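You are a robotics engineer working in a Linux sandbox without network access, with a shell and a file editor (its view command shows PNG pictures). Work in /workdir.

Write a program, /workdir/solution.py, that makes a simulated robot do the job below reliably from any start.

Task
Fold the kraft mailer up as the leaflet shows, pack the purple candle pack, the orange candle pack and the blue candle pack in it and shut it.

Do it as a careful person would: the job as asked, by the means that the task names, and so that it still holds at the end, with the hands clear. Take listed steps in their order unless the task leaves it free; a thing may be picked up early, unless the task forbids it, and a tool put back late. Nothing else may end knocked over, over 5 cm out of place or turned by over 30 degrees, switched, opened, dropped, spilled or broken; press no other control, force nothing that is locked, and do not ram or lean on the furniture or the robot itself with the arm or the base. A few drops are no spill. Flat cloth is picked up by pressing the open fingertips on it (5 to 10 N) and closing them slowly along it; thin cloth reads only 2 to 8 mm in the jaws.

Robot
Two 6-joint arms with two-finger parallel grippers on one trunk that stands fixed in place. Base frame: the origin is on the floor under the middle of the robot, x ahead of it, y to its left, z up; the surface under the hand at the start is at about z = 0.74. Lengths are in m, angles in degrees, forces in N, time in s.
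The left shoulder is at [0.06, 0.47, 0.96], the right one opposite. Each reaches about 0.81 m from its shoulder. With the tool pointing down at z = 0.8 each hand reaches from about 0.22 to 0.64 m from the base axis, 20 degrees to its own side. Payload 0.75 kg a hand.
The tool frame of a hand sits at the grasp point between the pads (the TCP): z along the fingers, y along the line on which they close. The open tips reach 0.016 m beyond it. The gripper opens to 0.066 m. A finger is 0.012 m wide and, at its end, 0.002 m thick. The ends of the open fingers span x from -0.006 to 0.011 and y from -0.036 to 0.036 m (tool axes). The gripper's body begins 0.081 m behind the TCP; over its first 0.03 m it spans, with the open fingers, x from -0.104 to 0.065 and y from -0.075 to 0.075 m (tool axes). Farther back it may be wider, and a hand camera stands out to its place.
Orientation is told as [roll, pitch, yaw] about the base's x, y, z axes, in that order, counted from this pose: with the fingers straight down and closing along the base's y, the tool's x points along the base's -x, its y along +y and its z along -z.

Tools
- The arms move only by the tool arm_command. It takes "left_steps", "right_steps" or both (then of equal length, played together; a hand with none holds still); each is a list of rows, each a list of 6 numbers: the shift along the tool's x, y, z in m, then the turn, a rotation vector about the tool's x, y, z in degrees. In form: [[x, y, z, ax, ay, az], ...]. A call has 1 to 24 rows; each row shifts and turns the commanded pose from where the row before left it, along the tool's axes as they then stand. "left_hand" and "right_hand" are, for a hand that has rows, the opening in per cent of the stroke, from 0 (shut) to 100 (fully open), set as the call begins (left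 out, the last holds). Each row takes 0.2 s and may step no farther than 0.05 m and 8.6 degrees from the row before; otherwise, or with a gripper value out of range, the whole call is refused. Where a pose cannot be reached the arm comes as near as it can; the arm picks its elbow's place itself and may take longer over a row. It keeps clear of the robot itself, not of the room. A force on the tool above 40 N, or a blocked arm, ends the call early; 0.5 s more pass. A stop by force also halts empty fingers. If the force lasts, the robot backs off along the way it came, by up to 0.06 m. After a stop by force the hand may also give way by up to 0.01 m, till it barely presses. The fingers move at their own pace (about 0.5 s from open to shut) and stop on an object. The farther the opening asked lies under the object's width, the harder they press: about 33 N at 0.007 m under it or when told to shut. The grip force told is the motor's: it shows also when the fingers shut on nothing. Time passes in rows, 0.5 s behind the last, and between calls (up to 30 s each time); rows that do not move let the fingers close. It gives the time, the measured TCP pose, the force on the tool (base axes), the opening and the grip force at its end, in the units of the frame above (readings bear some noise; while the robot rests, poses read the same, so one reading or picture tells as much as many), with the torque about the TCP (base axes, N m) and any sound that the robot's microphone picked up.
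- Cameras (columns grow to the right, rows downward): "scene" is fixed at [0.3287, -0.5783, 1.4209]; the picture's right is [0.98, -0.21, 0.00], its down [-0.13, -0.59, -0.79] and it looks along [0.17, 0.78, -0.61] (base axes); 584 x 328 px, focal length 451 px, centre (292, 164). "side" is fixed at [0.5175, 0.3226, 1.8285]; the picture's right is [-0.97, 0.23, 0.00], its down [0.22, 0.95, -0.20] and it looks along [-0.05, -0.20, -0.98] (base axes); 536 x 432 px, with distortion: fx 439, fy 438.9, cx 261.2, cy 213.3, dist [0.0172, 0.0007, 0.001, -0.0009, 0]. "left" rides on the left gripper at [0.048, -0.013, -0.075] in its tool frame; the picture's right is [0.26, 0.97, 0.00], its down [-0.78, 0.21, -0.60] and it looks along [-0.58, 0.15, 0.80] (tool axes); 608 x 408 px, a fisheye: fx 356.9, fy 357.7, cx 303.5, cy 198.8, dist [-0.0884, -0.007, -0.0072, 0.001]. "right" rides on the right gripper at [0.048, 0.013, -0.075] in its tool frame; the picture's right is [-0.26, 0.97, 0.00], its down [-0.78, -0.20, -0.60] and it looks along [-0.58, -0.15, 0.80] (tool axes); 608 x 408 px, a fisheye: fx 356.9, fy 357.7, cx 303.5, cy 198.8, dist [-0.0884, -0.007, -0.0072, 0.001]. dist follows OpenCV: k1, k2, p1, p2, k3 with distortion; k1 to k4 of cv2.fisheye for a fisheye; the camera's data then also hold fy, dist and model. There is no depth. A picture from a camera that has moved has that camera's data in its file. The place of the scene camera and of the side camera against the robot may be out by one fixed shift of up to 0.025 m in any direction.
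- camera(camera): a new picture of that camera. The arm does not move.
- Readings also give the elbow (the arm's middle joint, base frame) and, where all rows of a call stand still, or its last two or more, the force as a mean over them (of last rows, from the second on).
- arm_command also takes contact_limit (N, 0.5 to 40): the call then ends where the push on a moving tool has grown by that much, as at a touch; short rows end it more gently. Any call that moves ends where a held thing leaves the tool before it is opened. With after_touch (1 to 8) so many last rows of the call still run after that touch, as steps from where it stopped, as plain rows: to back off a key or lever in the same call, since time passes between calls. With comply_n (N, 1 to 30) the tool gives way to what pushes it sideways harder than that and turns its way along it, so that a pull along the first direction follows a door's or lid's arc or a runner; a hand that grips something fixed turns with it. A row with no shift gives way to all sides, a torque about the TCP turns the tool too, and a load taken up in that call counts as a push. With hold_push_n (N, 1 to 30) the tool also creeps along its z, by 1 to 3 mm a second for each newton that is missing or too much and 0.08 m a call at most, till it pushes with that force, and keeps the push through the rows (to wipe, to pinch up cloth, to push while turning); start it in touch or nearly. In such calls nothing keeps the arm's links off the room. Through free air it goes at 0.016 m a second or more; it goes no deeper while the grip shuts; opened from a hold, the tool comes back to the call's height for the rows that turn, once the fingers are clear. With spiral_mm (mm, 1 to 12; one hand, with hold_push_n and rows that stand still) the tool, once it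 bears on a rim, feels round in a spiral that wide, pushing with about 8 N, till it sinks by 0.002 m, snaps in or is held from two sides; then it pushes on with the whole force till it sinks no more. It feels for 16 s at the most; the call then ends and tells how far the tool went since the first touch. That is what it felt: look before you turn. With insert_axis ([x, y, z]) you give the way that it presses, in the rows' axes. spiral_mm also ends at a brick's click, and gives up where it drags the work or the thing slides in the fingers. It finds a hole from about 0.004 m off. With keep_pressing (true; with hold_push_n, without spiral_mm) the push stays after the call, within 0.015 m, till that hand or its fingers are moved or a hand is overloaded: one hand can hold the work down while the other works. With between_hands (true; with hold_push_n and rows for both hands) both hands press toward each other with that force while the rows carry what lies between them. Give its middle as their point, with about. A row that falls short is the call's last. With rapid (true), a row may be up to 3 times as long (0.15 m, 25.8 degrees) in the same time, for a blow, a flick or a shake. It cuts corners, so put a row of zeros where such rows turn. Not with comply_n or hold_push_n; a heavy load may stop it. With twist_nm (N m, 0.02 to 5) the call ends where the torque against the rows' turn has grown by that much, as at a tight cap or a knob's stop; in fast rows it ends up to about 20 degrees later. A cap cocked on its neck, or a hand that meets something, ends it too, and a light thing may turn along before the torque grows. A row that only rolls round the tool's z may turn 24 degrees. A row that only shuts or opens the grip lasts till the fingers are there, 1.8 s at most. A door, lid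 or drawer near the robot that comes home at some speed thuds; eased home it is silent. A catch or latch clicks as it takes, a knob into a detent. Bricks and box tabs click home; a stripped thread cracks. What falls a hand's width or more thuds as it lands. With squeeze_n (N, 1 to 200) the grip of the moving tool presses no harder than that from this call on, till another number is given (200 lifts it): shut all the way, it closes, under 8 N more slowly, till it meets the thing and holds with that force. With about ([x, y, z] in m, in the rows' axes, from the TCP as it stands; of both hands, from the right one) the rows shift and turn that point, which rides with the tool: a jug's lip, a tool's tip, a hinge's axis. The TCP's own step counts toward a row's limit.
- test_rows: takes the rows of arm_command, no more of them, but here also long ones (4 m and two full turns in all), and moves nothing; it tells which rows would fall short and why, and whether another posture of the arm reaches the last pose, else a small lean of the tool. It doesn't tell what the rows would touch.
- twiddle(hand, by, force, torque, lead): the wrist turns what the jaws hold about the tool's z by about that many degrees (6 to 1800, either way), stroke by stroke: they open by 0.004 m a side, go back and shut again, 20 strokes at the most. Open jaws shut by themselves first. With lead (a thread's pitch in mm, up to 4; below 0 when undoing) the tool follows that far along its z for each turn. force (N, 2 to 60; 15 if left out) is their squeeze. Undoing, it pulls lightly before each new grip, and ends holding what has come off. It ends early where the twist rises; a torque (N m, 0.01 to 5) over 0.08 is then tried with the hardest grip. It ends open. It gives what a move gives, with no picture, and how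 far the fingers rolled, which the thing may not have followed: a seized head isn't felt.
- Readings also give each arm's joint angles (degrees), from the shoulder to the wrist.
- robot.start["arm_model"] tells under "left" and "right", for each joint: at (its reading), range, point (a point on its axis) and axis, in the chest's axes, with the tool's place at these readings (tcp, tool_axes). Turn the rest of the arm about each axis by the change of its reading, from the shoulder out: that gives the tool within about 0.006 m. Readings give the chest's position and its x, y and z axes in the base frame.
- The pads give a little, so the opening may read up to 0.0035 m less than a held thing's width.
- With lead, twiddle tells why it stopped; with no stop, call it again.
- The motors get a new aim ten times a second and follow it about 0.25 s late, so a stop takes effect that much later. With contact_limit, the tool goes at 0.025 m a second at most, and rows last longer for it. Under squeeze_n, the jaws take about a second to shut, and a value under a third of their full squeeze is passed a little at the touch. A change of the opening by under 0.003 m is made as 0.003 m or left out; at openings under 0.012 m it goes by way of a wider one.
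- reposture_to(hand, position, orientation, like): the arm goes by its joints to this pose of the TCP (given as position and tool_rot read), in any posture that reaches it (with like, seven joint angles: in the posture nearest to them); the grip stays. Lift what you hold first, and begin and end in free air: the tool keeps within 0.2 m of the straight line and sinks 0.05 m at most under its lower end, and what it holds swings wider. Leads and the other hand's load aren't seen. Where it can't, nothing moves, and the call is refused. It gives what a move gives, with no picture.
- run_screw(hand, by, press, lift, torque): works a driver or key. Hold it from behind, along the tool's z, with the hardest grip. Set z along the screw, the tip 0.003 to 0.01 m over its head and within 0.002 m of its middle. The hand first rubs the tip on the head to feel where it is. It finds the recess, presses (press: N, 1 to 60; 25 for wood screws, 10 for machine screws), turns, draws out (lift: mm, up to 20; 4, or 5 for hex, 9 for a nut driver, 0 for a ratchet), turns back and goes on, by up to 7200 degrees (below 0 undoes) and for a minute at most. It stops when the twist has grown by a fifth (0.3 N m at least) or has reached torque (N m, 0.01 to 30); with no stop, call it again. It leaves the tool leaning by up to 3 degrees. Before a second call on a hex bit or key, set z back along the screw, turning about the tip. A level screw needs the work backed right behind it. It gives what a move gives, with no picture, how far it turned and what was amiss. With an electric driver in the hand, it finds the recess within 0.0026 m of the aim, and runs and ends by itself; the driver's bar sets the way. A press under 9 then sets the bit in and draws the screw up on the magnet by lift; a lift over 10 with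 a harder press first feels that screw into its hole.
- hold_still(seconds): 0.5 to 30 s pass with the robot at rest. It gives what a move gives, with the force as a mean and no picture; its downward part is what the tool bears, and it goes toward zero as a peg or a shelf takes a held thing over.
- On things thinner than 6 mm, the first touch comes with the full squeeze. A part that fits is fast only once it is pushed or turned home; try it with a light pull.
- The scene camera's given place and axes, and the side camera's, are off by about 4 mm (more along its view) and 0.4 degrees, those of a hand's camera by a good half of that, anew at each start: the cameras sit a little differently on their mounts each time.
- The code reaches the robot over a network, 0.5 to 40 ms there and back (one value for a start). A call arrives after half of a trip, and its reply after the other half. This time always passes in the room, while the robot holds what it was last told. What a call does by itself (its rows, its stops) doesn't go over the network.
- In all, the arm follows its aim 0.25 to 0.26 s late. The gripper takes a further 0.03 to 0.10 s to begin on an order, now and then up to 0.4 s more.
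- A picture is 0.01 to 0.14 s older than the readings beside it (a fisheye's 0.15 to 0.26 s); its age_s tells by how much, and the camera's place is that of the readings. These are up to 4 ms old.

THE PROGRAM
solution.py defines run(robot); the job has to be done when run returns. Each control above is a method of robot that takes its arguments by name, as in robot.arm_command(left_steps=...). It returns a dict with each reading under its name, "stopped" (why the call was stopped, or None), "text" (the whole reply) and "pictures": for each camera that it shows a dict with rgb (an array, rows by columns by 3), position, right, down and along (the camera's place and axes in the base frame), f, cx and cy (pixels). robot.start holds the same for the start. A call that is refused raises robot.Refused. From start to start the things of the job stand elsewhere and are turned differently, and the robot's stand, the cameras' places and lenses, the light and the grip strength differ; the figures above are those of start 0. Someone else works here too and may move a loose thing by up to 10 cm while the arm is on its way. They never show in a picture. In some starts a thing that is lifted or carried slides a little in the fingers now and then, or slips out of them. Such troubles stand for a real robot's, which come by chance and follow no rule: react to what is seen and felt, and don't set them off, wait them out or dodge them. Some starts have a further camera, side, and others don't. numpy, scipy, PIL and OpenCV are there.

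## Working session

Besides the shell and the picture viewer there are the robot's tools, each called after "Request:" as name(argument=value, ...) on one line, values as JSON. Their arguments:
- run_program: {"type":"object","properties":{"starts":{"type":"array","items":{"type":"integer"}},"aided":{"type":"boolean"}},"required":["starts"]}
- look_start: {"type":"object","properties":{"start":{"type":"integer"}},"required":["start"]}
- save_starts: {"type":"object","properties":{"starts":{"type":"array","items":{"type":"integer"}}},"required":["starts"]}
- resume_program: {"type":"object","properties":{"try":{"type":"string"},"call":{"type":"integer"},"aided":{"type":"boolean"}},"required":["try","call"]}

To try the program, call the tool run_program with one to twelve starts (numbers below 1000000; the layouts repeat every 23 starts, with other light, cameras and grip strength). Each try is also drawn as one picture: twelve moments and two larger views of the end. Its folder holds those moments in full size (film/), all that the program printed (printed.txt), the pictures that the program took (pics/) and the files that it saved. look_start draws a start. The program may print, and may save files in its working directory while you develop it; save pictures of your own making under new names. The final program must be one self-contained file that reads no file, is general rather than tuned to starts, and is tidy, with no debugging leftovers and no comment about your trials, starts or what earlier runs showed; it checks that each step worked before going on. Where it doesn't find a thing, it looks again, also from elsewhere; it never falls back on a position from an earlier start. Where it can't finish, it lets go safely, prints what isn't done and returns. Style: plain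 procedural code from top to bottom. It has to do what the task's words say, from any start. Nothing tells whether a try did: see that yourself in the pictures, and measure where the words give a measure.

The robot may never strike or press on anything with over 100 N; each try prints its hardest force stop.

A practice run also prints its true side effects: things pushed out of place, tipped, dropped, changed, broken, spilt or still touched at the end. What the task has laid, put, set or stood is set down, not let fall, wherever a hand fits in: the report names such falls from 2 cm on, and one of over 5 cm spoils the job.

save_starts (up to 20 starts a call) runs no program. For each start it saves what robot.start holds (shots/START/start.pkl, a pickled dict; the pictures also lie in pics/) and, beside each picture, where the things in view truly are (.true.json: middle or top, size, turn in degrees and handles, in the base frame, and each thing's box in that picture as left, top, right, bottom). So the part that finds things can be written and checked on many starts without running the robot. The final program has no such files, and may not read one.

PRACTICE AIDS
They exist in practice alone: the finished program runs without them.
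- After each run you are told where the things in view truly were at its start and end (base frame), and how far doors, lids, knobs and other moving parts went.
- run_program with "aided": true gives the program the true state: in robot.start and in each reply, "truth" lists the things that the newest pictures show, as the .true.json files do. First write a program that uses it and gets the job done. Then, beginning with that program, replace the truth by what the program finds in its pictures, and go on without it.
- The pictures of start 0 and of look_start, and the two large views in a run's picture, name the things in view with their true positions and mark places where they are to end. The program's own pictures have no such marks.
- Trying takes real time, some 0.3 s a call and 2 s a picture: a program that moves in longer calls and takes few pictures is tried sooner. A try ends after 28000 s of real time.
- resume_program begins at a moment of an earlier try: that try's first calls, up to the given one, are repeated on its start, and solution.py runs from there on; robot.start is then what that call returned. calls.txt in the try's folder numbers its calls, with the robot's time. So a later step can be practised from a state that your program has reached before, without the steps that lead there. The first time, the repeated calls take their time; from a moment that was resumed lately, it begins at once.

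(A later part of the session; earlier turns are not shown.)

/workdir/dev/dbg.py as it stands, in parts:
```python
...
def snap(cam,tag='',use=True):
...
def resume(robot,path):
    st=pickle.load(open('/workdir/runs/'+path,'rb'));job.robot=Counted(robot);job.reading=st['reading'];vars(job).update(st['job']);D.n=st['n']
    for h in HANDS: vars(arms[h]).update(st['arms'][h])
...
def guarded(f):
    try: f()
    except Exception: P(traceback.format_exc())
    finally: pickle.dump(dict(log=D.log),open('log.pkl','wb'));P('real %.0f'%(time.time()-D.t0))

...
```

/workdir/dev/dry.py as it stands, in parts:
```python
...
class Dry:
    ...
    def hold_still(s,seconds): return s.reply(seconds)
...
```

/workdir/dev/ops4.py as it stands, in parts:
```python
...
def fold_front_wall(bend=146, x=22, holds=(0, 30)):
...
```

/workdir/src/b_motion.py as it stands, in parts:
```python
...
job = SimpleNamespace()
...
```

```bash
cd /workdir && cat dev/ops4.py dev/e10.py dev/mk.sh dev/o.sh dev/mont.py; ls dev runs
```

```text
def clearance(pose, gap, folds, touched):
    """How far a hand, given in the mailer's frame, stays from the table and the card.  Its fingertips may touch some panels."""
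    room = min(hand_clearance(pose, gap, mailer_points(folds, touched)), hand_corners(pose, gap, 40)[:, 2].min() + 4)
    for name in touched:
        room = min(room, hand_clearance(pose, gap, apply(panel_frame(name, folds), SAMPLES[name]), 30) + 6)
    return room

def choose(hand, options, stages):
    """Takes the option whose stages (pose, opening, folds, touched panels) leave most room, and goes to the first stage."""
    best = (-5, None, None)
    for option in options:
        plan = stages(option)
        room = min(12, *(clearance(*stage) for stage in plan))
        if room > best[0]:
            play, q, _ = best_posture(hand, in_room(stage[0] for stage in plan), (False,))
            P('  option', option, 'card %.0f arm %.0f' % (room, play))
            if q is not None and min(room, play) > best[0]:
                best = (min(room, play), option, q, plan[0][1])
    if best[1] is None:
        raise Trouble(f"the {hand} hand finds no room to work")
    travel(hand, best[2], best[3])
    return best[1]

def fold_front_wall(bend=146, x=22, holds=(0, 30)):
    pin('right', 110, 30, 44, -15, 270)
    def pushing(angle, option):
        place, normal = wall_face('front', angle, x, 56)
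        if angle < 70:
            place, normal = wall_face('front', angle, x, 65)[0] + (0, 5, -9), -Y
        return tip_pose(place, np.interp(angle, (25, 146), option[:2]), option[2], option[3], normal)
    def force(angle, strain):
        return job.box[:3, :3] @ (-wall_face('front', angle, x, 56)[1] * strain * 0.11 + Y * np.interp(angle, (50, 80), (4, 0)))
    now = job.folds['front']
    angles = np.linspace(now, bend, 18)
    def stages(option):
        return [(shift(0, -16, 40) @ pushing(now, option), 0, job.folds, ())] + [
            (pushing(a, option), 0, {**job.folds, 'front': a}, ('front',)) for a in np.linspace(now, bend, 6)]
    option = choose('left', [(t0, t1, az, roll) for t0, t1 in ((14, 20), (8, 14), (8, 24)) for az in (-90, -70) for roll in (270, 0, 180)], stages)
    pusher = lambda angle: job.box @ pushing(angle, option)
    out = shift(*(-16 * job.box[:3, 1])) @ pusher(now)
    move('left', [out, pusher(now)], 10);say('at', 'left');snap('side', 'at', False)
    shove('left', [pusher(a) for a in angles[:9]], [force(a, a - max(now, rest_of(a))) for a in angles[:9]]);say('mid', 'left');snap('side', 'mid')
    if job.folds['front'] < 50: raise Trouble('wall')
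    for hold in holds:
        shove('left', [pusher(a) for a in angles[9:]], [force(a, a - max(now, rest_of(a))) for a in angles[9:]]);say('down', 'left');snap('side', 'down', False)
        if hold: job.reading = job.robot.hold_still(seconds=hold)
        back = np.linspace(bend, 71, 10)
        shove('left', [pusher(a) for a in back] + [shift(*(-12 * job.box[:3, 1])) @ pusher(71)], [force(a, max(0, a - rest_of(bend))) for a in back] + [0 * Z]);snap('side', 'up', False)
    withdraw('left', 60, 20);snap('side', 'released')

def fold_ear(end, bend=136, hold=20):
    name, e = f'left {end} ear', ENDS[end]
    now = job.folds.get(name, 0)
    def sweeper(angle, option):
        face = panel_frame(name, {**job.folds, name: angle})
        return tip_pose(apply(face, (-EAR_HINGE - 38, e * (WALL_HINGE + 15), -CARD / 2)), *option, -face[:3, 2])
    def stages(option):
        start = sweeper(now - 13, option)
        return [(start @ shift(z=-45), 0, job.folds, ()), (start, 0, job.folds, (name,))] + [
            (sweeper(a, option), 0, {**job.folds, name: a}, (name,)) for a in np.linspace(now, bend, 6)]
    option = choose('left', [(tilt, toward, roll) for tilt in (52, 46) for toward in (200, 194, 186) for roll in (270, 262)], stages)
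    move('left', job.box @ sweeper(now - 13, option), 15)
    force = lambda a, strain: job.box[:3, :3] @ panel_frame(name, {**job.folds, name: a})[:3, 2] * strain * 0.045
    angles = np.linspace(now, bend, 14)
    shove('left', in_room(sweeper(a, option) for a in angles), [force(a, a - max(now, rest_of(a))) for a in angles]);say('ear', 'left');snap('left', 'ear', False)
    job.reading = job.robot.hold_still(seconds=hold);snap('left', 'held', False)
    angles = np.linspace(bend, rest_of(bend) - 12, 8)
    shove('left', in_room(sweeper(a, option) for a in angles), [force(a, max(0, a - rest_of(bend))) for a in angles])
    withdraw('left', 50);snap('left', 'ear free')
    if getattr(D,'dry',0): job.folds[name]=78

CHAIN = ('left outer', 'left top', 'left inner')

def side_pose(tip, tilt, gap, finger):
    """The hand leaning outward by tilt, and a little away from the lid, with its inner (1) or outer (-1) fingertip at a place."""
    along, up = np.array([sin(tilt), 0, -cos(tilt)]), np.array([cos(tilt), 0, sin(tilt)])
    pose = aim(np.array(tip) - finger * up * gap / 2 - 26 * Y, along, -up)
    return turn(X, np.interp(tilt, (0, 45), (12, 16)), pose[:3, 3]) @ pose

def chain_pose(a, b, c, r, tilt, gap):
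    face = panel_frame('left inner', dict(zip(CHAIN, (a, b, c))))
    return side_pose(apply(face, (-INNER_HINGE - r, 0, -CARD)), tilt, gap, 1)

def straddle_pose(tilt, gap, z=29):
    return side_pose((-OUTER_HINGE - CARD / 2, 0, z), tilt, gap, -1)

def roll_side():
    flat = lambda x, z: side_pose((x, 0, z + 1), 48, 0, 1)
    first = [flat(-252, 30), flat(-252, 3), flat(-228, 3)]
    carry = [(0, [(10, 4, 8, 52, 48), (22, 9, 11, 51, 48), (35, 13, 14, 50, 48)]), (22, [(47, 18, 18, 48, 48)]), (44, [(60, 24, 22, 45, 48)]),
             (62, [(70, 29, 27, 42, 48), (80, 36, 34, 40, 47), (86, 43, 41, 38, 46)])]
    later = [(60, [(45, 27)]), (45, [(32, 29), (16, 30), (0, 30)]), (30, [(0, 28)]), (16, [(0, 25)])]
    every = first + [chain_pose(*k, g) for g, ks in carry for k in ks] + [straddle_pose(t, g, z) for g, ks in later for t, z in ks]
    roll = reach('left', in_room(every), 0, (False,))
    P('camera toward', (invert(job.box) @ goal_of('left'))[:3, 0])
    move('left', job.box @ first[1], 10);settle('left');say('low', 'left')
    move('left', job.box @ first[2], 8);say('under', 'left');snap('left', 'under', False)
    for g, ks in carry:
        move('left', in_room(chain_pose(*k, g) for k in ks), 12, g);say('carry %s' % (ks[-1][:3],), 'left', -1);snap('left', 'carry', False)
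    mark('carried')
    for g, ks in later:
        move('left', in_room(straddle_pose(t, g, z) for t, z in ks), 12, g);say('straddle %s' % (ks[-1],), 'left', 1);snap('side', 'straddle', False)
    mark('straddled')
    move('left', job.box @ straddle_pose(0, 9, 25), 12, 0);say('shut', 'left', 1);snap('left', 'shut', False);snap('side', 'shut', False)
    grip('left', 24);snap('left', 'opened', False);snap('side', 'opened', False)

def firm(hand, poses, pace, gap=None):
    for _ in range(4):
        try:
            return move(hand, poses, pace, gap)
        except Trouble as t:
            if 'held thing' not in str(t): raise
            poses = np.reshape(poses, (-1, 4, 4))[-1]
def run(robot):
    resume(robot,'038_start3/mark_carried.pkl');guarded(go)
def go():
    later = [(60, [(45, 27)]), (45, [(32, 29), (16, 30), (0, 30)]), (32, [(0, 28)]), (20, [(0, 26)])]
    for g, ks in later:
        firm('left', in_room(straddle_pose(t, g, z) for t, z in ks), 12, g);say('straddle %s' % (ks[-1],), 'left', 1);snap('left', 'straddle', False)
    firm('left', job.box @ straddle_pose(0, 9, 25), 12, 0);say('shut', 'left', 1);snap('left', 'shut', False);mark('shut')
    firm('left', job.box @ straddle_pose(0, 9, 15), 5);say('down', 'left', 1);snap('left', 'down', False)
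    grip('left', 24);snap('left', 'opened', False);snap('side', 'opened', False)
    withdraw('left',70);snap('left','away');snap('side','away');snap('scene','away');mark('away')
#!/bin/bash
# mk.sh experiment.py : sources + aids + experiment -> solution.py
cd /workdir; cat src/[a-y]_*.py dev/dbg.py $1 > solution.py; python3 -c "import solution"
#!/bin/bash
grep -v option /workdir/runs/$(printf %03d $((10#$1)))_*/out.txt | sed -E "s/'//g; s/\b[LR]?[a-z]+: -?[0-1](, |\})//g; s/ +/ /g" | cut -c1-${2:-170}
import sys;sys.path.insert(0,'/workdir/dev')
from vis import *
d=sys.argv[1];d=sorted(glob.glob('/workdir/runs/%03d_*'%int(d)))[0] if d.isdigit() else d
L=pickle.load(open(d+'/log.pkl','rb'))['log']
idx=eval(sys.argv[2]) if len(sys.argv)>2 else range(len(L))
ims=[]
for i in idx:
    im=L[i]['pic']['rgb'].copy();cv2.putText(im,'%d %s'%(i,L[i]['tag']),(5,20),0,.7,(255,0,0),2);ims.append(im)
montage(ims,'/workdir/m1.png',cols=int(sys.argv[3]) if len(sys.argv)>3 else 3,scale=float(sys.argv[4]) if len(sys.argv)>4 else .8)
dev:
__pycache__
c1.py
c2.py
c3.py
c4.py
cam.py
chk.py
dbg.py
dry.py
e1.py
e10.py
e2.py
e3.py
e4.py
e5.py
e6.py
e7.py
e8.py
e9.py
ev.py
lib.py
mk.sh
mont.py
o.sh
ops1.py
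ops2.py
ops3.py
ops4.py
opt.py
ov.py
s1.py
s2.py
s3.py
s4.py
s5.py
s6.py
s7.py
s8.py
s9.py
t1.py
t2.py
t3.py
t4.py
t5.py
t6.py
t7.py
t8.py
vis.py

runs:
003_start0
004_start3
005_start12
005_start22
005_start3
006_start3
007_start3
008_start3
009_start3
010_start3
011_start3
012_start3
013_start3
014_start3
015_start3
016_start3
017_start3
018_start3
019_start3
020_start3
021_start3
022_start3
023_start3
024_start3
025_start3
026_start3
027_start3
028_start3
029_start3
030_start3
031_start3
032_start3
033_start3
034_start3
035_start3
036_start3
037_start3
038_start3
039_start3
```

```bash
cd /workdir && python3 dev/mont.py 39 "range(0,10)" 3 0.8; dev/o.sh 39 200; ls shots/3 shots/3/pics
```

```text
#184 t307 straddle (45, 27) l at [-106. -19.1 31.6] err [-1.5 1.1 3.5] F [-3.4 0.6 5.9] gap 59.1 q [ 3 26 127 -68 52 76]
#185 t307 [0] straddle left ([0.404, 0.24, 0.741], -101.0, 0) {Lfrea: 97, Lto: 56, Lou: 92, Lin: 31, Rbaea: -4, Lbaea: 99, fr: 77, ba: 73}
#186 t310 straddle (0, 30) l at [-103.9 -25.7 32. ] err [0.2 0.3 2. ] F [-2.3 -4.8 4.3] gap 43.6 q [-25 17 127 7 24 -21]
#187 t310 [1] straddle left ([0.404, 0.24, 0.741], -101.0, 0) {Lfrea: 89, Lin: 83, Lou: 89, Lto: 55, Rbaea: -4, Lbaea: 90, fr: 77, ba: 73}
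#188 t310 !! arm_command stopped in row 1 (left hand): the held thing left the tool; the commanded pose is now the measured one [stopped in row 1 (left hand): the held thing left the tool; the command
#189 t313 straddle (0, 28) l at [-103.1 -23.7 31.4] err [1.2 2.3 3.4] F [ 1.7 3.1 -1.4] gap 31.0 q [-24 17 127 6 23 -18]
#190 t313 [2] straddle left ([0.405, 0.24, 0.742], -101.0, 0) {Lfrea: 89, Lin: 103, Lou: 89, Lto: 47, Rbaea: -4, Lbaea: 89, fr: 77, ba: 73}
#191 t313 straddle (0, 26) l at [-104.8 -21.6 31.4] err [1.9 4.4 5.4] F [2.3 5. 0. ] gap 23.8 q [-23 17 127 6 23 -17]
#192 t313 [3] straddle left ([0.407, 0.242, 0.742], -102.0, 0) {Lfrea: 89, Lin: 112, Lou: 90, Lto: 45, Rbaea: -4, Lbaea: 89, fr: 77, ba: 73}
#193 t314 shut l at [-106.3 -21.7 31.4] err [4.2 4.3 6.4] F [3.9 4.1 4.3] gap 20.5 q [-22 17 128 5 22 -15]
#194 t314 [4] shut left ([0.406, 0.243, 0.742], -102.0, 0) {Lfrea: 90, Lin: 115, Lou: 90, Lto: 45, Rbaea: -4, Lbaea: 89, fr: 77, ba: 73}
#194 t314 MARK shut
#195 t315 down l at [-106.4 -18.9 31.1] err [ 3.9 7.1 16.1] F [ 1.1 -6.2 26.1] gap 20.1 q [-22 17 128 6 21 -16]
#196 t315 [5] down left ([0.409, 0.243, 0.741], -102.0, 0) {Lfrea: 90, Lin: 116, Lou: 90, Lto: 46, Rbaea: -4, Lbaea: 89, fr: 77, ba: 73}
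#198 t317 [6] opened left ([0.41, 0.246, 0.741], -102.0, 0) {Lfrea: 89, Lin: 113, Lou: 90, Lto: 42, Rbaea: -4, Lbaea: 89, fr: 77, ba: 73}
#199 t317 [7] opened side ([0.41, 0.246, 0.741], -102.0, 0) {Lfrea: 89, Lin: 113, Lou: 90, Lto: 42, Rbaea: -4, Lbaea: 89, fr: 77, ba: 73}
#200 t317 !! arm_command stopped in row 4 (left hand): the held thing left the tool; the commanded pose is now the measured one [stopped in row 4 (left hand): the held thing left the tool; the command
#200 t320 Traceback (most recent call last):
 File "solution.py", line 638, in guarded
 try: f()
 ~^^
 File "solution.py", line 927, in go
 withdraw(left,70);snap(left,away);snap(side,away);snap(scene,away);mark(away)
 ~~~~~~~~^^^^^^^^^^^
 File "solution.py", line 666, in withdraw
 move(hand, [raised, raised @ shift(z=-distance)], pace)
 ~~~~^^^^^^^^^^^^^^^^^^^^^^^^^^^^^^^^^^^^^^^^^^^^^^^^^^^
 File "solution.py", line 413, in move
 drive({hand: path}, None if gap is None else {hand: gap}, squeeze)
 ~~~~~^^^^^^^^^^^^^^^^^^^^^^^^^^^^^^^^^^^^^^^^^^^^^^^^^^^^^^^^^^^^^
 File "solution.py", line 381, in drive
 ~~~~^^^^^^^^^^^^^^^^^^^^^^^^^^^^^^^^^^^^^^^^^^^^^^^^^^^^^^^^^^^^^^^^^^^^^^^^^^^^^^^
 File "solution.py", line 362, in call
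 raise Trouble("the arm was stopped: " + job.reading["stopped"])
<run_path>.Trouble: the arm was stopped: stopped in row 4 (left hand): the held thing left the tool; the commanded pose is now the measured one

#200 t320 real 178
shots/3:
pics
start.pkl

shots/3/pics:
000_left.json
000_left.png
000_left.true.json
000_right.json
000_right.png
000_right.true.json
000_scene.json
000_scene.png
000_scene.true.json
000_side.json
000_side.png
000_side.true.jsonTraceback (most recent call last):
  File "/workdir/dev/mont.py", line 8, in <module>
    im=L[i]['pic']['rgb'].copy();cv2.putText(im,'%d %s'%(i,L[i]['tag']),(5,20),0,.7,(255,0,0),2);ims.append(im)
       ~^^^
IndexError: list index out of range
```

View /workdir/m1.png

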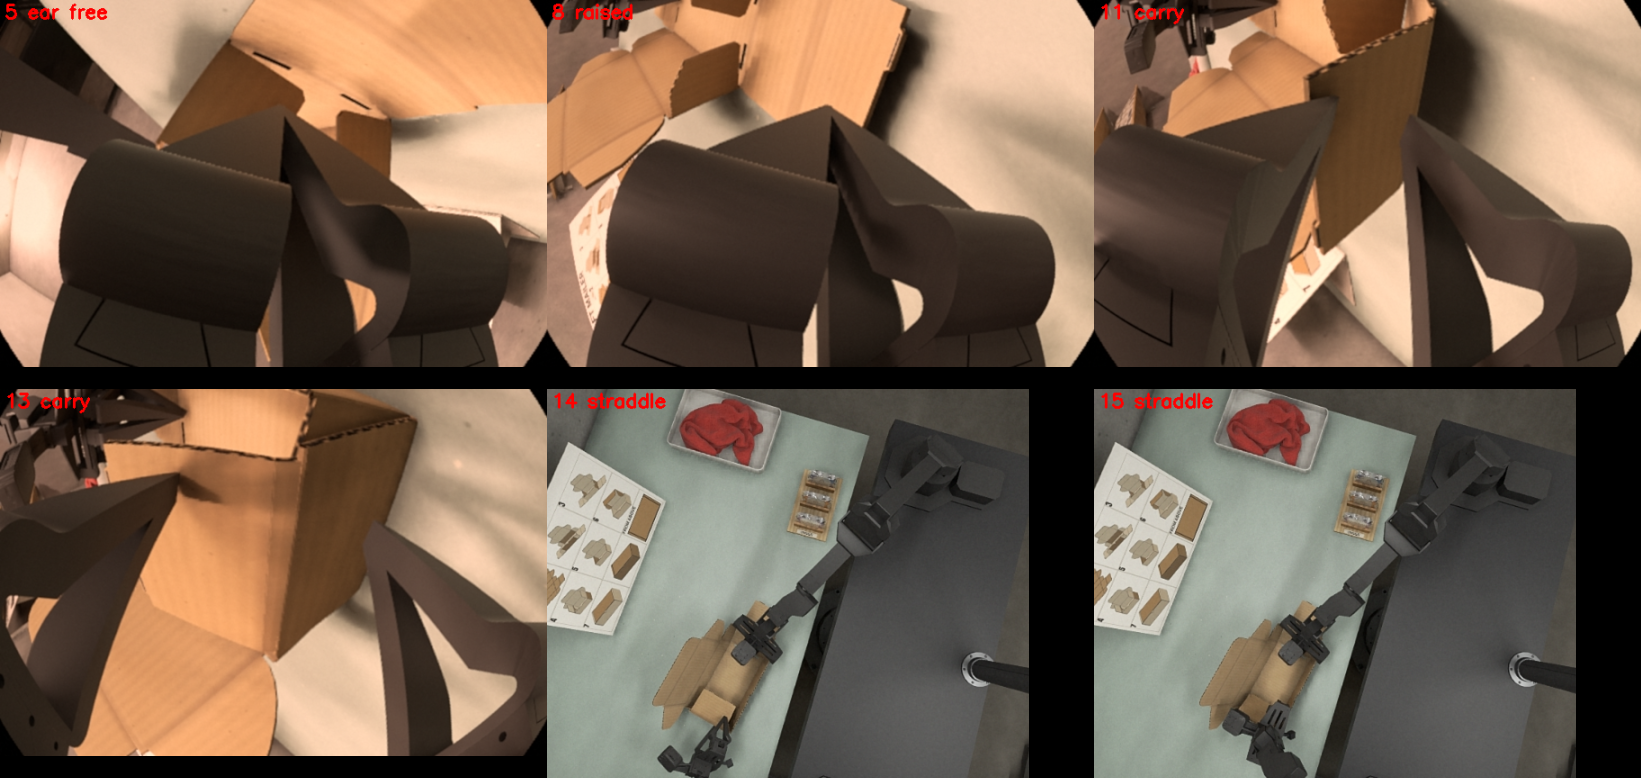

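```bash
cd /workdir && python3 dev/mont.py 39 "range(0,6)" 3 0.9
```

```text
(no output)
```

View /workdir/m1.png

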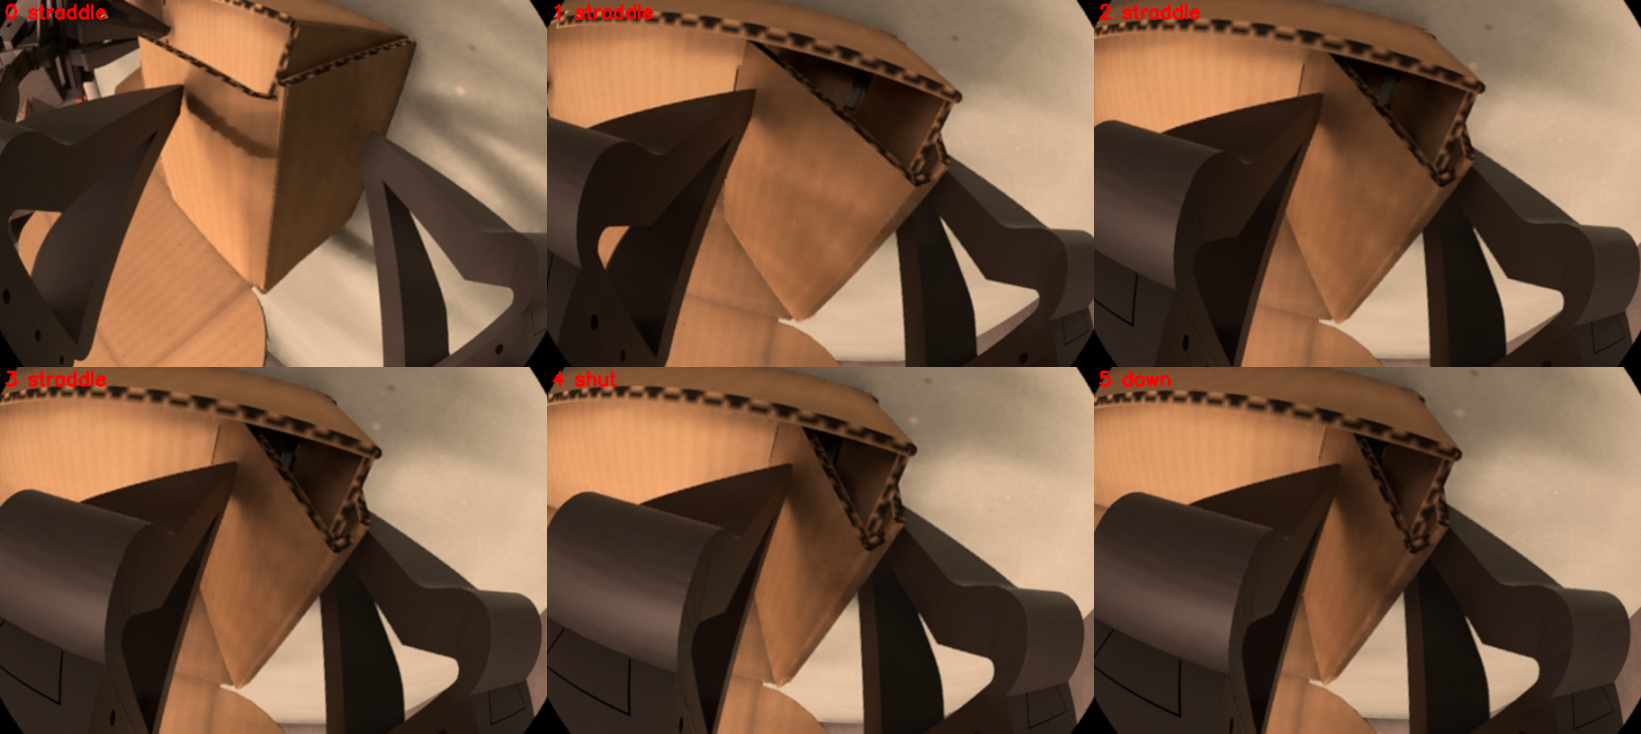

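```bash
cd /workdir && cat dev/e9.py; dev/o.sh 37 200
cat > dev/e11.py <<'EOF'

def wait(seconds):
    while seconds > 0:
        job.reading = job.robot.hold_still(seconds=min(30, seconds));seconds -= 30
def run(robot):
    resume(robot,'036_start3/mark_front.pkl');guarded(go)
def go():
    fold_front_wall(146, 22, (5, 30, 60, 120))
    wait(30);snap('side','later',False)
EOF
sed -i 's/        if hold: job.reading = job.robot.hold_still(seconds=hold)/        if hold: wait(hold);snap("side", "held %d" % hold, False)/' dev/ops4.py
sed -i 's/back = np.linspace(bend, 71, 10)/back = np.linspace(bend, 76, 10)/; s/@ pusher(71)\]/@ pusher(76)]/' dev/ops4.py
dev/mk.sh "dev/ops3.py dev/ops4.py dev/e11.py"
```

```text
def run(robot):
    resume(robot,'037_start3/mark_walls.pkl');guarded(go)
def go():
    pin('right',85,0,44,-15,270)
    fold_ear('back');fold_ear('front',hold=8);snap('side');mark('ears')
    raise_edge('left',(-172,0,0),-X,INNER_EDGE-172,52,48,11,0);snap('left','raised');mark('raised')
    roll_side()
#113 t157 pin r at [109.9 30.1 6.4] err [-0.1 0.1 0.9] F [ 6.3 -2.7 25.5] gap 0.0 q [ 57 60 62 24 16 -31]
#115 t165 at l at [ 21.3 -118.5 15.9] err [-0.7 -3.4 1.3] F [-2.7 -5.5 1.7] gap 0.0 q [-51 17 132 13 26 -54]
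#116 t165 [0] at side ([0.398, 0.242, 0.742], -98.0, 0) {Rbaea: -4, fr: 21, ba: 78, Lfrea: 30, 
#117 t168 mid l at [ 21.1 -71.4 58.1] err [-0.9 -1.2 2.6] F [-4.5 -9.3 2.2] gap 0.0 q [-46 13 125 12 33 -48]
#118 t168 [1] mid side ([0.399, 0.242, 0.744], -98.0, 1) {Rbaea: -4, fr: 76, ba: 78, Lfrea: 30, 
#119 t170 down l at [ 21.3 -10.4 37.4] err [-0.7 -1. 1.9] F [-3. -8.4 8.4] gap 0.0 q [-41 22 117 15 30 -46]
#120 t170 [2] down side ([0.406, 0.242, 0.741], -101.0, 0) {Rbaea: -4, fr: 137, Rfrea: -2, ba: 77, 
#122 t173 [3] up side ([0.406, 0.242, 0.742], -101.0, 0) {Rbaea: -4, fr: 70, ba: 77, Lfrea: 11, 
#123 t175 down l at [27.1 -2.3 44. ] err [5.1 7. 8.5] F [ 0. -3.1 10.3] gap 0.0 q [-41 22 116 15 30 -45]
#124 t175 [4] down side ([0.406, 0.242, 0.741], -101.0, 0) {Rbaea: -4, fr: 137, Rfrea: -2, ba: 77, Lbaea: -4}
#127 t208 [5] up side ([0.406, 0.243, 0.742], -101.0, 0) {Rbaea: -4, fr: 83, ba: 77, Lfrea: 4, 
#129 t210 [6] released side ([0.406, 0.243, 0.742], -101.0, 0) {Rbaea: -4, ba: 77, fr: 83, Lfrea: 4}
#130 t211 MARK walls
#133 t216 pin r at [83.9 -1. 6.8] err [-1.1 -1. 1.3] F [ 5.9 -1.2 24.1] gap 0.0 q [62 63 54 5 19 -6]
#138 t229 ear l at [-68.4 37.4 23.9] err [0. 1.4 2.8] F [-0.8 -7.6 3.7] gap 0.0 q [ 0 36 118 98 -51 -41]
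#139 t229 [7] ear left ([0.404, 0.24, 0.741], -101.0, 0) {Lbaea: 138, Rbaea: -4, ba: 71, Lfrea: 4, Lwi: 16, fr: 83, 
#142 t232 [8] ear free left ([0.404, 0.24, 0.741], -101.0, 0) {Rbaea: -4, Lbaea: 70, Lfrea: 4, fr: 83, ba: 70}
#142 t232 Traceback (most recent call last):
 File "solution.py", line 638, in guarded
 try: f()
 ~^^
 File "solution.py", line 922, in go
 fold_ear(back);fold_ear(front);snap(side);mark(ears)
 ~~~~~~~~^^^^^^^^^
 File "solution.py", line 865, in fold_ear
 File "solution.py", line 824, in choose
 raise Trouble(f"the {hand} hand finds no room to work")
<run_path>.Trouble: the left hand finds no room to work

#142 t232 real 188
```

Request:
resume_program(try="036_start3", call=110, aided=true)

```text
start 3: the program ran to its end; ended at 439 s after 40 calls; force stops 0; side effects: mailer right side is still touched; picture: runs/040_start3/film.png
truly, at the start (base frame, m): kraft mailer middle [0.362, 0.038, 0.741], turned -51.0 degrees; candle pack middle [0.321, -0.263, 0.787], turned -179.0 degrees; kraft mailer inside top [0.365, 0.041, 0.743], turned -51.0 degrees; candle pack middle [0.322, -0.327, 0.787], turned -179.0 degrees; candle pack middle [0.324, -0.391, 0.787], turned -179.0 degrees; kraft mailer front wall middle [0.295, -0.016, 0.741], turned to 0.0 degrees (shut 90.0, open 0.0); order rack middle [0.322, -0.327, 0.756], turned -179.0 degrees; kraft mailer left front ear middle [0.218, 0.08, 0.741], turned to -0.0 degrees (shut 90.0, open 0.0); kraft mailer right front ear middle [0.374, -0.112, 0.741], turned to -0.0 degrees (shut 90.0, open 0.0); kraft mailer left outer wall middle [0.277, 0.144, 0.741], turned to -0.0 degrees (shut 90.0, open 0.0); red t-shirt middle [0.67, -0.457, 0.767], its own corners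 (two of the hem, then the upper outer ends) [[0.644, -0.534, 0.745], [0.567, -0.38, 0.745], [0.695, -0.393, 0.745], [0.683, -0.478, 0.745]], the middle of its top edge [0.697, -0.39, 0.746], 19% lying open; kraft mailer right outer wall middle [0.448, -0.067, 0.741], turned to -0.0 degrees (shut 90.0, open 0.0); kraft mailer back wall middle [0.43, 0.093, 0.741], turned to -0.0 degrees (shut 90.0, open 0.0); kraft mailer left wall top middle [0.254, 0.171, 0.741], turned to -0.0 degrees (shut 90.0, open 0.0); plastic tray middle [0.65, -0.47, 0.758], turned -90.0 degrees; kraft mailer left back ear middle [0.35, 0.188, 0.741], turned to 0.0 degrees (shut 90.0, open 0.0)
truly, at the end (base frame, m): kraft mailer middle [0.407, 0.242, 0.742], turned -101.0 degrees; candle pack middle [0.321, -0.263, 0.787], turned -179.0 degrees; kraft mailer inside top [0.411, 0.241, 0.743], turned -101.0 degrees; candle pack middle [0.322, -0.327, 0.787], turned -179.0 degrees; candle pack middle [0.324, -0.391, 0.787], turned -179.0 degrees; kraft mailer right back ear middle [0.445, 0.108, 0.771], turned to -4.2 degrees (shut 90.0, open 0.0); kraft mailer right outer wall middle [0.381, 0.108, 0.741], turned to -0.0 degrees (shut 90.0, open 0.0); kraft mailer right wall top middle [0.374, 0.073, 0.742], turned to 1.1 degrees (shut 90.0, open 0.0); kraft mailer right front ear middle [0.326, 0.132, 0.772], turned to -0.9 degrees (shut 90.0, open 0.0); kraft mailer right inner wall middle [0.367, 0.039, 0.742], turned to -0.0 degrees (shut 90.0, open 0.0); kraft mailer right lid wing middle [0.462, 0.113, 0.856], turned to 1.3 degrees (shut 90.0, open 0.0); kraft mailer back wall middle [0.467, 0.23, 0.773], turned to 77.1 degrees (shut 90.0, open 0.0); kraft mailer front wall middle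 [0.351, 0.253, 0.774], turned to 83.6 degrees (shut 90.0, open 0.0); kraft mailer lid middle [0.485, 0.227, 0.856], turned to 0.6 degrees (shut 90.0, open 0.0); kraft mailer left front ear middle [0.375, 0.374, 0.772], turned to 0.8 degrees (shut 90.0, open 0.0); kraft mailer tuck flap middle [0.502, 0.223, 0.936], turned to 0.2 degrees (shut 90.0, open 0.0)
truly, parts that move: kraft mailer front wall turns from 90 (shut) to 0 (open) degrees: 0 at the start, 0 to 140.3 on the way, 83.6 at the end; kraft mailer left front ear turns from 90 (shut) to 0 (open) degrees: -0 at the start, -9.8 to 29.9 on the way, 0.8 at the end; kraft mailer right front ear turns from 90 (shut) to 0 (open) degrees: -0 at the start, -8 to 1 on the way, -0.9 at the end; kraft mailer left outer wall turns from 90 (shut) to 0 (open) degrees: -0 at the start, -0 to 0.1 on the way, -0 at the end; kraft mailer right outer wall turns from 90 (shut) to 0 (open) degrees: -0 at the start, -0 to 0.9 on the way, -0 at the end; kraft mailer back wall turns from 90 (shut) to 0 (open) degrees: -0 at the start, -0 to 77.5 on the way, 77.1 at the end; kraft mailer left wall top turns from 90 (shut) to 0 (open) degrees: -0 at the start, -0 to 0.7 on the way, 0.7 at the end; kraft mailer left back ear turns from 90 (shut) to 0 (open) degrees: 0 at the start, -4.3 to 0 on the way, -4.3 at the end
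```

```bash
cd /workdir; dev/o.sh 40 200
```

```text
#113 t157 pin r at [110. 30.1 6.3] err [0. 0.1 0.8] F [ 7.2 -2.1 27. ] gap 0.0 q [ 57 60 62 24 16 -31]
#115 t165 at l at [ 21. -118.2 15.8] err [-1. -3.1 1.2] F [-2.9 -5.6 1.4] gap 0.0 q [-50 17 132 12 26 -53]
#116 t165 [0] at side ([0.398, 0.241, 0.742], -98.0, 0) {Rbaea: -4, fr: 21, ba: 78, Lfrea: 30, 
#117 t168 mid l at [ 20.8 -71.3 58. ] err [-1.2 -1.1 2.5] F [-4.5 -9.5 1.8] gap 0.0 q [-46 13 125 12 33 -48]
#118 t168 [1] mid side ([0.399, 0.241, 0.743], -98.0, 1) {Rbaea: -4, fr: 76, ba: 78, Lfrea: 30, 
#119 t170 down l at [ 21.6 -10.6 37.3] err [-0.4 -1.2 1.8] F [-2.9 -8.9 8.7] gap 0.0 q [-41 22 117 15 30 -46]
#120 t170 [2] down side ([0.404, 0.242, 0.741], -100.0, 0) {Rbaea: -4, fr: 138, Rfrea: -3, ba: 77, 
#122 t176 [3] held 5 side ([0.405, 0.242, 0.741], -100.0, 0) {Rbaea: -4, fr: 139, Rfrea: -6, ba: 77, Lfrea: -7}
#124 t178 [4] up side ([0.405, 0.242, 0.742], -100.0, 0) {Rbaea: -4, fr: 81, ba: 77, Lfrea: 5, 
#125 t181 down l at [21. -9.2 37.9] err [-1. 0.2 2.4] F [-3. -8.3 10. ] gap 0.0 q [-41 22 116 15 30 -45]
#126 t181 [5] down side ([0.405, 0.242, 0.741], -100.0, 0) {Rbaea: -4, fr: 138, Rfrea: -3, ba: 77, Lfrea: -2}
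#128 t211 [6] held 30 side ([0.405, 0.242, 0.741], -100.0, 0) {Rbaea: -4, fr: 140, Rfrea: -8, ba: 77, Lfrea: -10}
#130 t214 [7] up side ([0.405, 0.242, 0.742], -100.0, 0) {Rbaea: -4, fr: 84, ba: 77, 
#131 t216 down l at [ 20.5 -10.3 37.6] err [-1.5 -0.9 2.1] F [-2.9 -8.4 8.6] gap 0.0 q [-41 22 117 16 30 -46]
#132 t216 [8] down side ([0.405, 0.242, 0.741], -100.0, 0) {Rbaea: -4, fr: 137, Rfrea: -2, ba: 77, 
#135 t278 [9] held 60 side ([0.406, 0.242, 0.741], -101.0, 0) {Rbaea: -4, fr: 139, Rfrea: -7, ba: 77, Lfrea: -8}
#137 t280 [10] up side ([0.406, 0.242, 0.742], -101.0, 0) {Rbaea: -4, fr: 84, ba: 77, 
#138 t283 down l at [20.2 -9.9 37.5] err [-1.8 -0.5 2. ] F [-3.9 -7.3 7.7] gap 0.0 q [-41 22 117 15 30 -46]
#139 t283 [11] down side ([0.406, 0.242, 0.741], -101.0, 0) {Rbaea: -4, fr: 137, Rfrea: -2, ba: 77, 
#144 t405 [12] held 120 side ([0.407, 0.242, 0.741], -101.0, 0) {Rbaea: -4, fr: 139, Rfrea: -6, ba: 77, Lfrea: -7}
#146 t407 [13] up side ([0.407, 0.242, 0.742], -101.0, 0) {Rbaea: -4, fr: 84, ba: 77, 
#148 t409 [14] released side ([0.407, 0.242, 0.742], -101.0, 0) {Rbaea: -4, ba: 77, fr: 84, 
#150 t439 [15] later side ([0.407, 0.242, 0.742], -101.0, 0) {Rbaea: -4, ba: 77, fr: 84, 
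#150 t439 real 388
```

```bash
cd /workdir && cat dev/dry.py; cat dev/e7.py dev/e8.py; dev/o.sh 33 160 | tail -12; dev/o.sh 34 160
```

```text
"""dry run of solution.py: kinematics only"""
import sys,os,pickle;sys.path.insert(0,'/workdir');os.makedirs('/tmp/dry',exist_ok=True);os.chdir('/tmp/dry')
import solution as S,numpy as np,time
from scipy.spatial.transform import Rotation as Rot
class Dry:
    Refused=Exception
    def __init__(s,st):
        s.start=pickle.load(open('/workdir/shots/%d/start.pkl'%st,'rb'));sys.path.insert(0,'/workdir/dev');import cam
        s.start['truth']=list(cam.truth(st).values());s.r={k:v for k,v in s.start.items() if k not in('pictures','truth')}
    def reply(s,dt):
        r=dict(S.job.reading);r.pop('pictures',0);r['clock']=r['clock']+dt;r['stopped']=None;r['text']=''
        for h in S.HANDS:
            q=S.arms[h].goal-S.arms[h].offset if not hasattr(s,'like') or s.like[0]!=h else s.like[1];p=S.forward(h,q)@S.frame(-S.TIP)
            r[h+'_position']=p[:3,3]/1000;r[h+'_tool_rot']=Rot.from_matrix(p[:3,:3]@S.DOWN).as_euler('xyz',degrees=True);r[h+'_joint angles']=np.insert(q*S.JOINT_SIGN[h],2,0)
        s.__dict__.pop('like',0);return r
    def arm_command(s,**k):
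        n=len(k.get('left_steps') or k.get('right_steps'));r=s.reply(.5+.2*n)
        for h in S.HANDS:
            if h+'_hand' in k: r[h+'_finger_gap']=k[h+'_hand']*.00066 if k[h+'_hand'] or k.get('squeeze_n',200)>10 else .06
            for row in k.get(h+'_steps',[]): assert np.linalg.norm(row[:3])<=.05 and np.linalg.norm(row[3:])<=8.6,row
        return r
    def reposture_to(s,hand,like,**k):
        s.like=(hand,np.array(like)[[0,1,3,4,5,6]]*S.JOINT_SIGN[hand]);S.P('reposture',hand);return s.reply(3)
    def hold_still(s,seconds): return s.reply(seconds)
    def camera(s,camera): return dict(pictures={camera:s.start['pictures'].get(camera)},truth=[dict(name='x',now=9)])
S.D.dry=True
S.run(Dry(int(sys.argv[1]) if len(sys.argv)>1 else 3));print(open('/tmp/dry/out.txt').read())

def run(robot):
    resume(robot,'026_start3/mark_a.pkl');guarded(go)
def go():
    h='left'
    pin('right',85,-15,-30,44,26)
    for tilt,push,deep in((55,14,10),(55,8,4),(30,9,4),(10,9,4)):
        P('----',tilt,push,deep)
        raise_edge(h,(-172,0,0),-X,INNER_EDGE-172,40,tilt,push,looks=(10,),deep=deep)
        if job.folds.get('left inner',0)>1:
            p=[job.box@aim((-215,0,z),-Z,X) for z in(70,2)];r=reach(h,p,0);move(h,p[1]@r);unpin(h);snap(h)

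def run(robot):
    resume(robot,'026_start3/mark_a.pkl');guarded(go)
def go():
    S1=on_table(386,245,-95);S2=on_table(398,245,-98)
    fold_back_wall(S1);snap('scene');mark('back')
    if getattr(D,'dry',0): job.folds.update(back=87)
    start_front_wall(S2);mark('front')
    if getattr(D,'dry',0): job.folds.update(front=23)
    fold_front_wall();mark('walls')
 start_front_wall(S2);mark(front)
 ~~~~~~~~~~~~~~~~^^^^
 File "solution.py", line 714, in start_front_wall
 take_flap(EAR, swing)
 ~~~~~~~~~^^^^^^^^^^^^
 File "solution.py", line 683, in take_flap
 roll = reach(left, [at @ shift(z=-40), at, hold_pose(flap, 0, 50)] + later, 24, (False, True) if flap == WING else (False,))
 File "solution.py", line 579, in reach
 raise Trouble(f"the {hand} arm cannot reach")
<run_path>.Trouble: the left arm cannot reach

#94 t134 real 112
#58 t82 [0] 142 side ([0.379, 0.238, 0.749], -93.0, 5) {ba: 140, fr: -2, li: 10}
#58 t82 flat l at [-135.7 -37. 78.6] err [ 0.7 -1. 2.5] F [-0.9 2.1 4. ] gap 1.7 q [ 24 44 128 -71 87 53]
#61 t87 R2 r at [82.8 -2.6 53.6] err [ 4.8 1.9 -7.7] F [ 2.3 -0.4 5.8] gap 0.0 q [ 60 56 58 26 26 -37]
#63 t88 [1] opened side ([0.372, 0.238, 0.741], -95.0, 0) {Lwi: 10, Rbaea: -4, Lbaea: -3, ba: 136, 
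#65 t89 [2] handed side ([0.372, 0.238, 0.741], -95.0, 0) {Rbaea: -4, Lwi: 10, ba: 137, 
#66 t91 R2 down r at [75.5 -8.7 45.5] err [-2.5 18.7 25.9] F [ 5.7 -0.6 20.6] gap 0.0 q [ 61 57 61 31 19 -40]
#67 t91 [3] down side ([0.372, 0.243, 0.741], -95.0, 0) {Rbaea: -12, Lwi: 10, ba: 144, 
#68 t91 [4] down left ([0.372, 0.243, 0.741], -95.0, 0) {Rbaea: -13, Lwi: 10, ba: 144, 
#69 t93 R2 up r at [82.4 -7.2 54.9] err [ 4.4 -2.7 -6.3] F [ 1.6 -2.4 -2.4] gap 0.0 q [ 60 56 58 26 27 -36]
#70 t93 [5] up side ([0.367, 0.238, 0.741], -96.0, 0) {Rbaea: -4, Lwi: 10, ba: 132, 
#72 t96 gap 2.0
#75 t101 [6] back side ([0.4, 0.226, 0.748], -100.0, 3) {Lwi: 19, Lbaea: -4, Rwi: 2, Lou: 2, Rbaea: -4, ba: 86}
#78 t103 [7] released side ([0.4, 0.227, 0.741], -100.0, 0) {Lwi: 16, Rwi: 2, Lbaea: -4, Rbaea: -4, ba: 81, li: 2}
#78 t103 MARK back
#83 t114 hover l at [-86.6 -80.6 11.9] err [0.6 0.4 0.9] F [-0.2 -4.4 -0.1] gap 65.7 q [-19 18 131 -6 30 -4]
#86 t117 press -17 l at [-87. -81.7 1.3] err [ 0.2 -0.7 -0.7] F [ 0.1 0.8 14.8] gap 65.7 q [-19 20 132 -6 28 -4]
#87 t122 squeeze l at [-96.4 -81.3 0.8] err [-4.4 -0.3 -0.9] F [-3.6 -0.1 17.2] gap 56.1 q [-19 20 132 -6 28 -3]
#90 t129 rot l at [-111.9 -89. 16.1] err [ 0.2 -7.7 -10.1] F [-4.6 -5.5 3.7] gap 0.0 q [-50 41 111 39 75 -67]
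#91 t129 [8] rot56 left ([0.393, 0.24, 0.742], -101.0, 0) {Lbaea: -4, ba: 79, Rbaea: -4, Lwi: 16, 
#95 t133 [9] free left ([0.395, 0.236, 0.742], -100.0, 0) {Lbaea: -4, Lwi: 16, Rbaea: -4, ba: 79, 
#96 t133 [10] side ([0.395, 0.236, 0.742], -100.0, 0) {Lbaea: -4, Lwi: 16, Rbaea: -4, ba: 79, 
#101 t139 hover l at [-87.6 -81.6 10.5] err [-0.6 -0.6 -0.5] F [-1.6 -4.8 2. ] gap 66.0 q [-19 17 133 -3 29 -7]
#104 t142 press -18 l at [-87.3 -82.5 0.6] err [-0.1 -1.5 -1.4] F [-1.7 2.3 15.8] gap 65.7 q [-19 19 133 -3 27 -6]
#105 t148 squeeze l at [-87.3 -83.1 0.8] err [ 2. -2.1 -1.1] F [ 0. 0.5 14.2] gap 61.4 q [-20 19 133 -3 27 -7]
#108 t155 rot l at [-104.4 -91.4 17.9] err [ 0.1 -8.3 -10.5] F [-4.9 -3.7 3.9] gap 0.0 q [-51 40 112 39 75 -68]
#109 t155 [11] rot56 left ([0.389, 0.247, 0.741], -100.0, 0) {Lbaea: -4, ba: 78, Rbaea: -4, Lwi: 16, 
#113 t160 [12] free left ([0.392, 0.242, 0.742], -99.0, 0) {Lbaea: -4, Lwi: 16, Rbaea: -4, ba: 78, 
#114 t160 [13] side ([0.392, 0.242, 0.742], -99.0, 0) {Lbaea: -4, Lwi: 16, Rbaea: -4, ba: 78, 
#119 t165 hover l at [-87.3 -79.6 11.5] err [-0.3 1.4 0.5] F [ 0.9 -3.1 0.7] gap 66.0 q [-16 17 135 -10 28 1]
#121 t168 press -13 l at [-87.7 -79.6 3.2] err [-0.7 1.4 1.2] F [-1.4 1.5 14.3] gap 66.0 q [-16 18 135 -10 26 2]
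#122 t173 squeeze l at [-97.9 -79.5 2.4] err [-5.6 1.5 0.8] F [-5.1 1. 13.1] gap 55.4 q [-15 19 135 -10 26 3]
#125 t180 rot l at [-114. -85.9 19.5] err [-0.7 -6.4 -6.5] F [-4. -4.7 3.4] gap 0.0 q [-49 39 114 40 74 -69]
#126 t180 [14] rot56 left ([0.39, 0.245, 0.742], -99.0, 0) {Lbaea: -4, ba: 77, Rbaea: -4, Lwi: 16, 
#130 t184 [15] free left ([0.392, 0.242, 0.742], -98.0, 0) {Lbaea: -4, Lwi: 16, Rbaea: -4, ba: 77, 
#131 t184 [16] side ([0.392, 0.242, 0.742], -98.0, 0) {Lbaea: -4, Lwi: 16, Rbaea: -4, ba: 77, 
#134 t191 flap gap 0.0
#138 t196 [17] swung left ([0.398, 0.235, 0.742], -98.0, 0) {Lbaea: -4, Lwi: 16, Rbaea: -4, ba: 77, 
#138 t196 swung l at [-119.3 -57.3 45.4] err [-1.6 -3.1 1.2] F [ 1.1 -7.6 2.3] gap 0.0 q [ 1 31 110 -30 71 4]
#142 t200 [18] free left ([0.398, 0.235, 0.742], -98.0, 0) {Lbaea: -4, Rbaea: -4, Lwi: 16, ba: 77, 
#143 t200 [19] free side ([0.398, 0.235, 0.742], -98.0, 0) {Lbaea: -4, Rbaea: -4, Lwi: 16, ba: 77, 
#143 t200 MARK front
#147 t206 pin r at [109.6 31. 6.3] err [-0.4 1. 0.9] F [-1.8 2.9 25.9] gap 0.0 q [ 57 59 64 26 15 -33]
#148 t206 [20] pinned side ([0.398, 0.236, 0.742], -98.0, 0) {Rbaea: -4, ba: 77, 
#152 t211 !! arm_command stopped in row 6 (left hand): the force on the tool passed its limit at 53 N (the readings are from after the stop); the commanded pose
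#152 t213 Traceback (most recent call last):
 File "solution.py", line 638, in guarded
 try: f()
 ~^^
 File "solution.py", line 817, in go
 fold_front_wall();mark(walls)
 ~~~~~~~~~~~~~~~^^
 File "solution.py", line 801, in fold_front_wall
 move(left, [out, pusher(now)], 10)
 ~~~~^^^^^^^^^^^^^^^^^^^^^^^^^^^^^^^^
 File "solution.py", line 413, in move
 drive({hand: path}, None if gap is None else {hand: gap}, squeeze)
 ~~~~~^^^^^^^^^^^^^^^^^^^^^^^^^^^^^^^^^^^^^^^^^^^^^^^^^^^^^^^^^^^^^
 File "solution.py", line 381, in drive
 ~~~~^^^^^^^^^^^^^^^^^^^^^^^^^^^^^^^^^^^^^^^^^^^^^^^^^^^^^^^^^^^^^^^^^^^^^^^^^^^^^^^
 File "solution.py", line 362, in call
 raise Trouble("the arm was stopped: " + job.reading["stopped"])
<run_path>.Trouble: the arm was stopped: stopped in row 6 (left hand): the force on the tool passed its limit at 53 N (the readings are from after the stop); th

#152 t213 real 205
```

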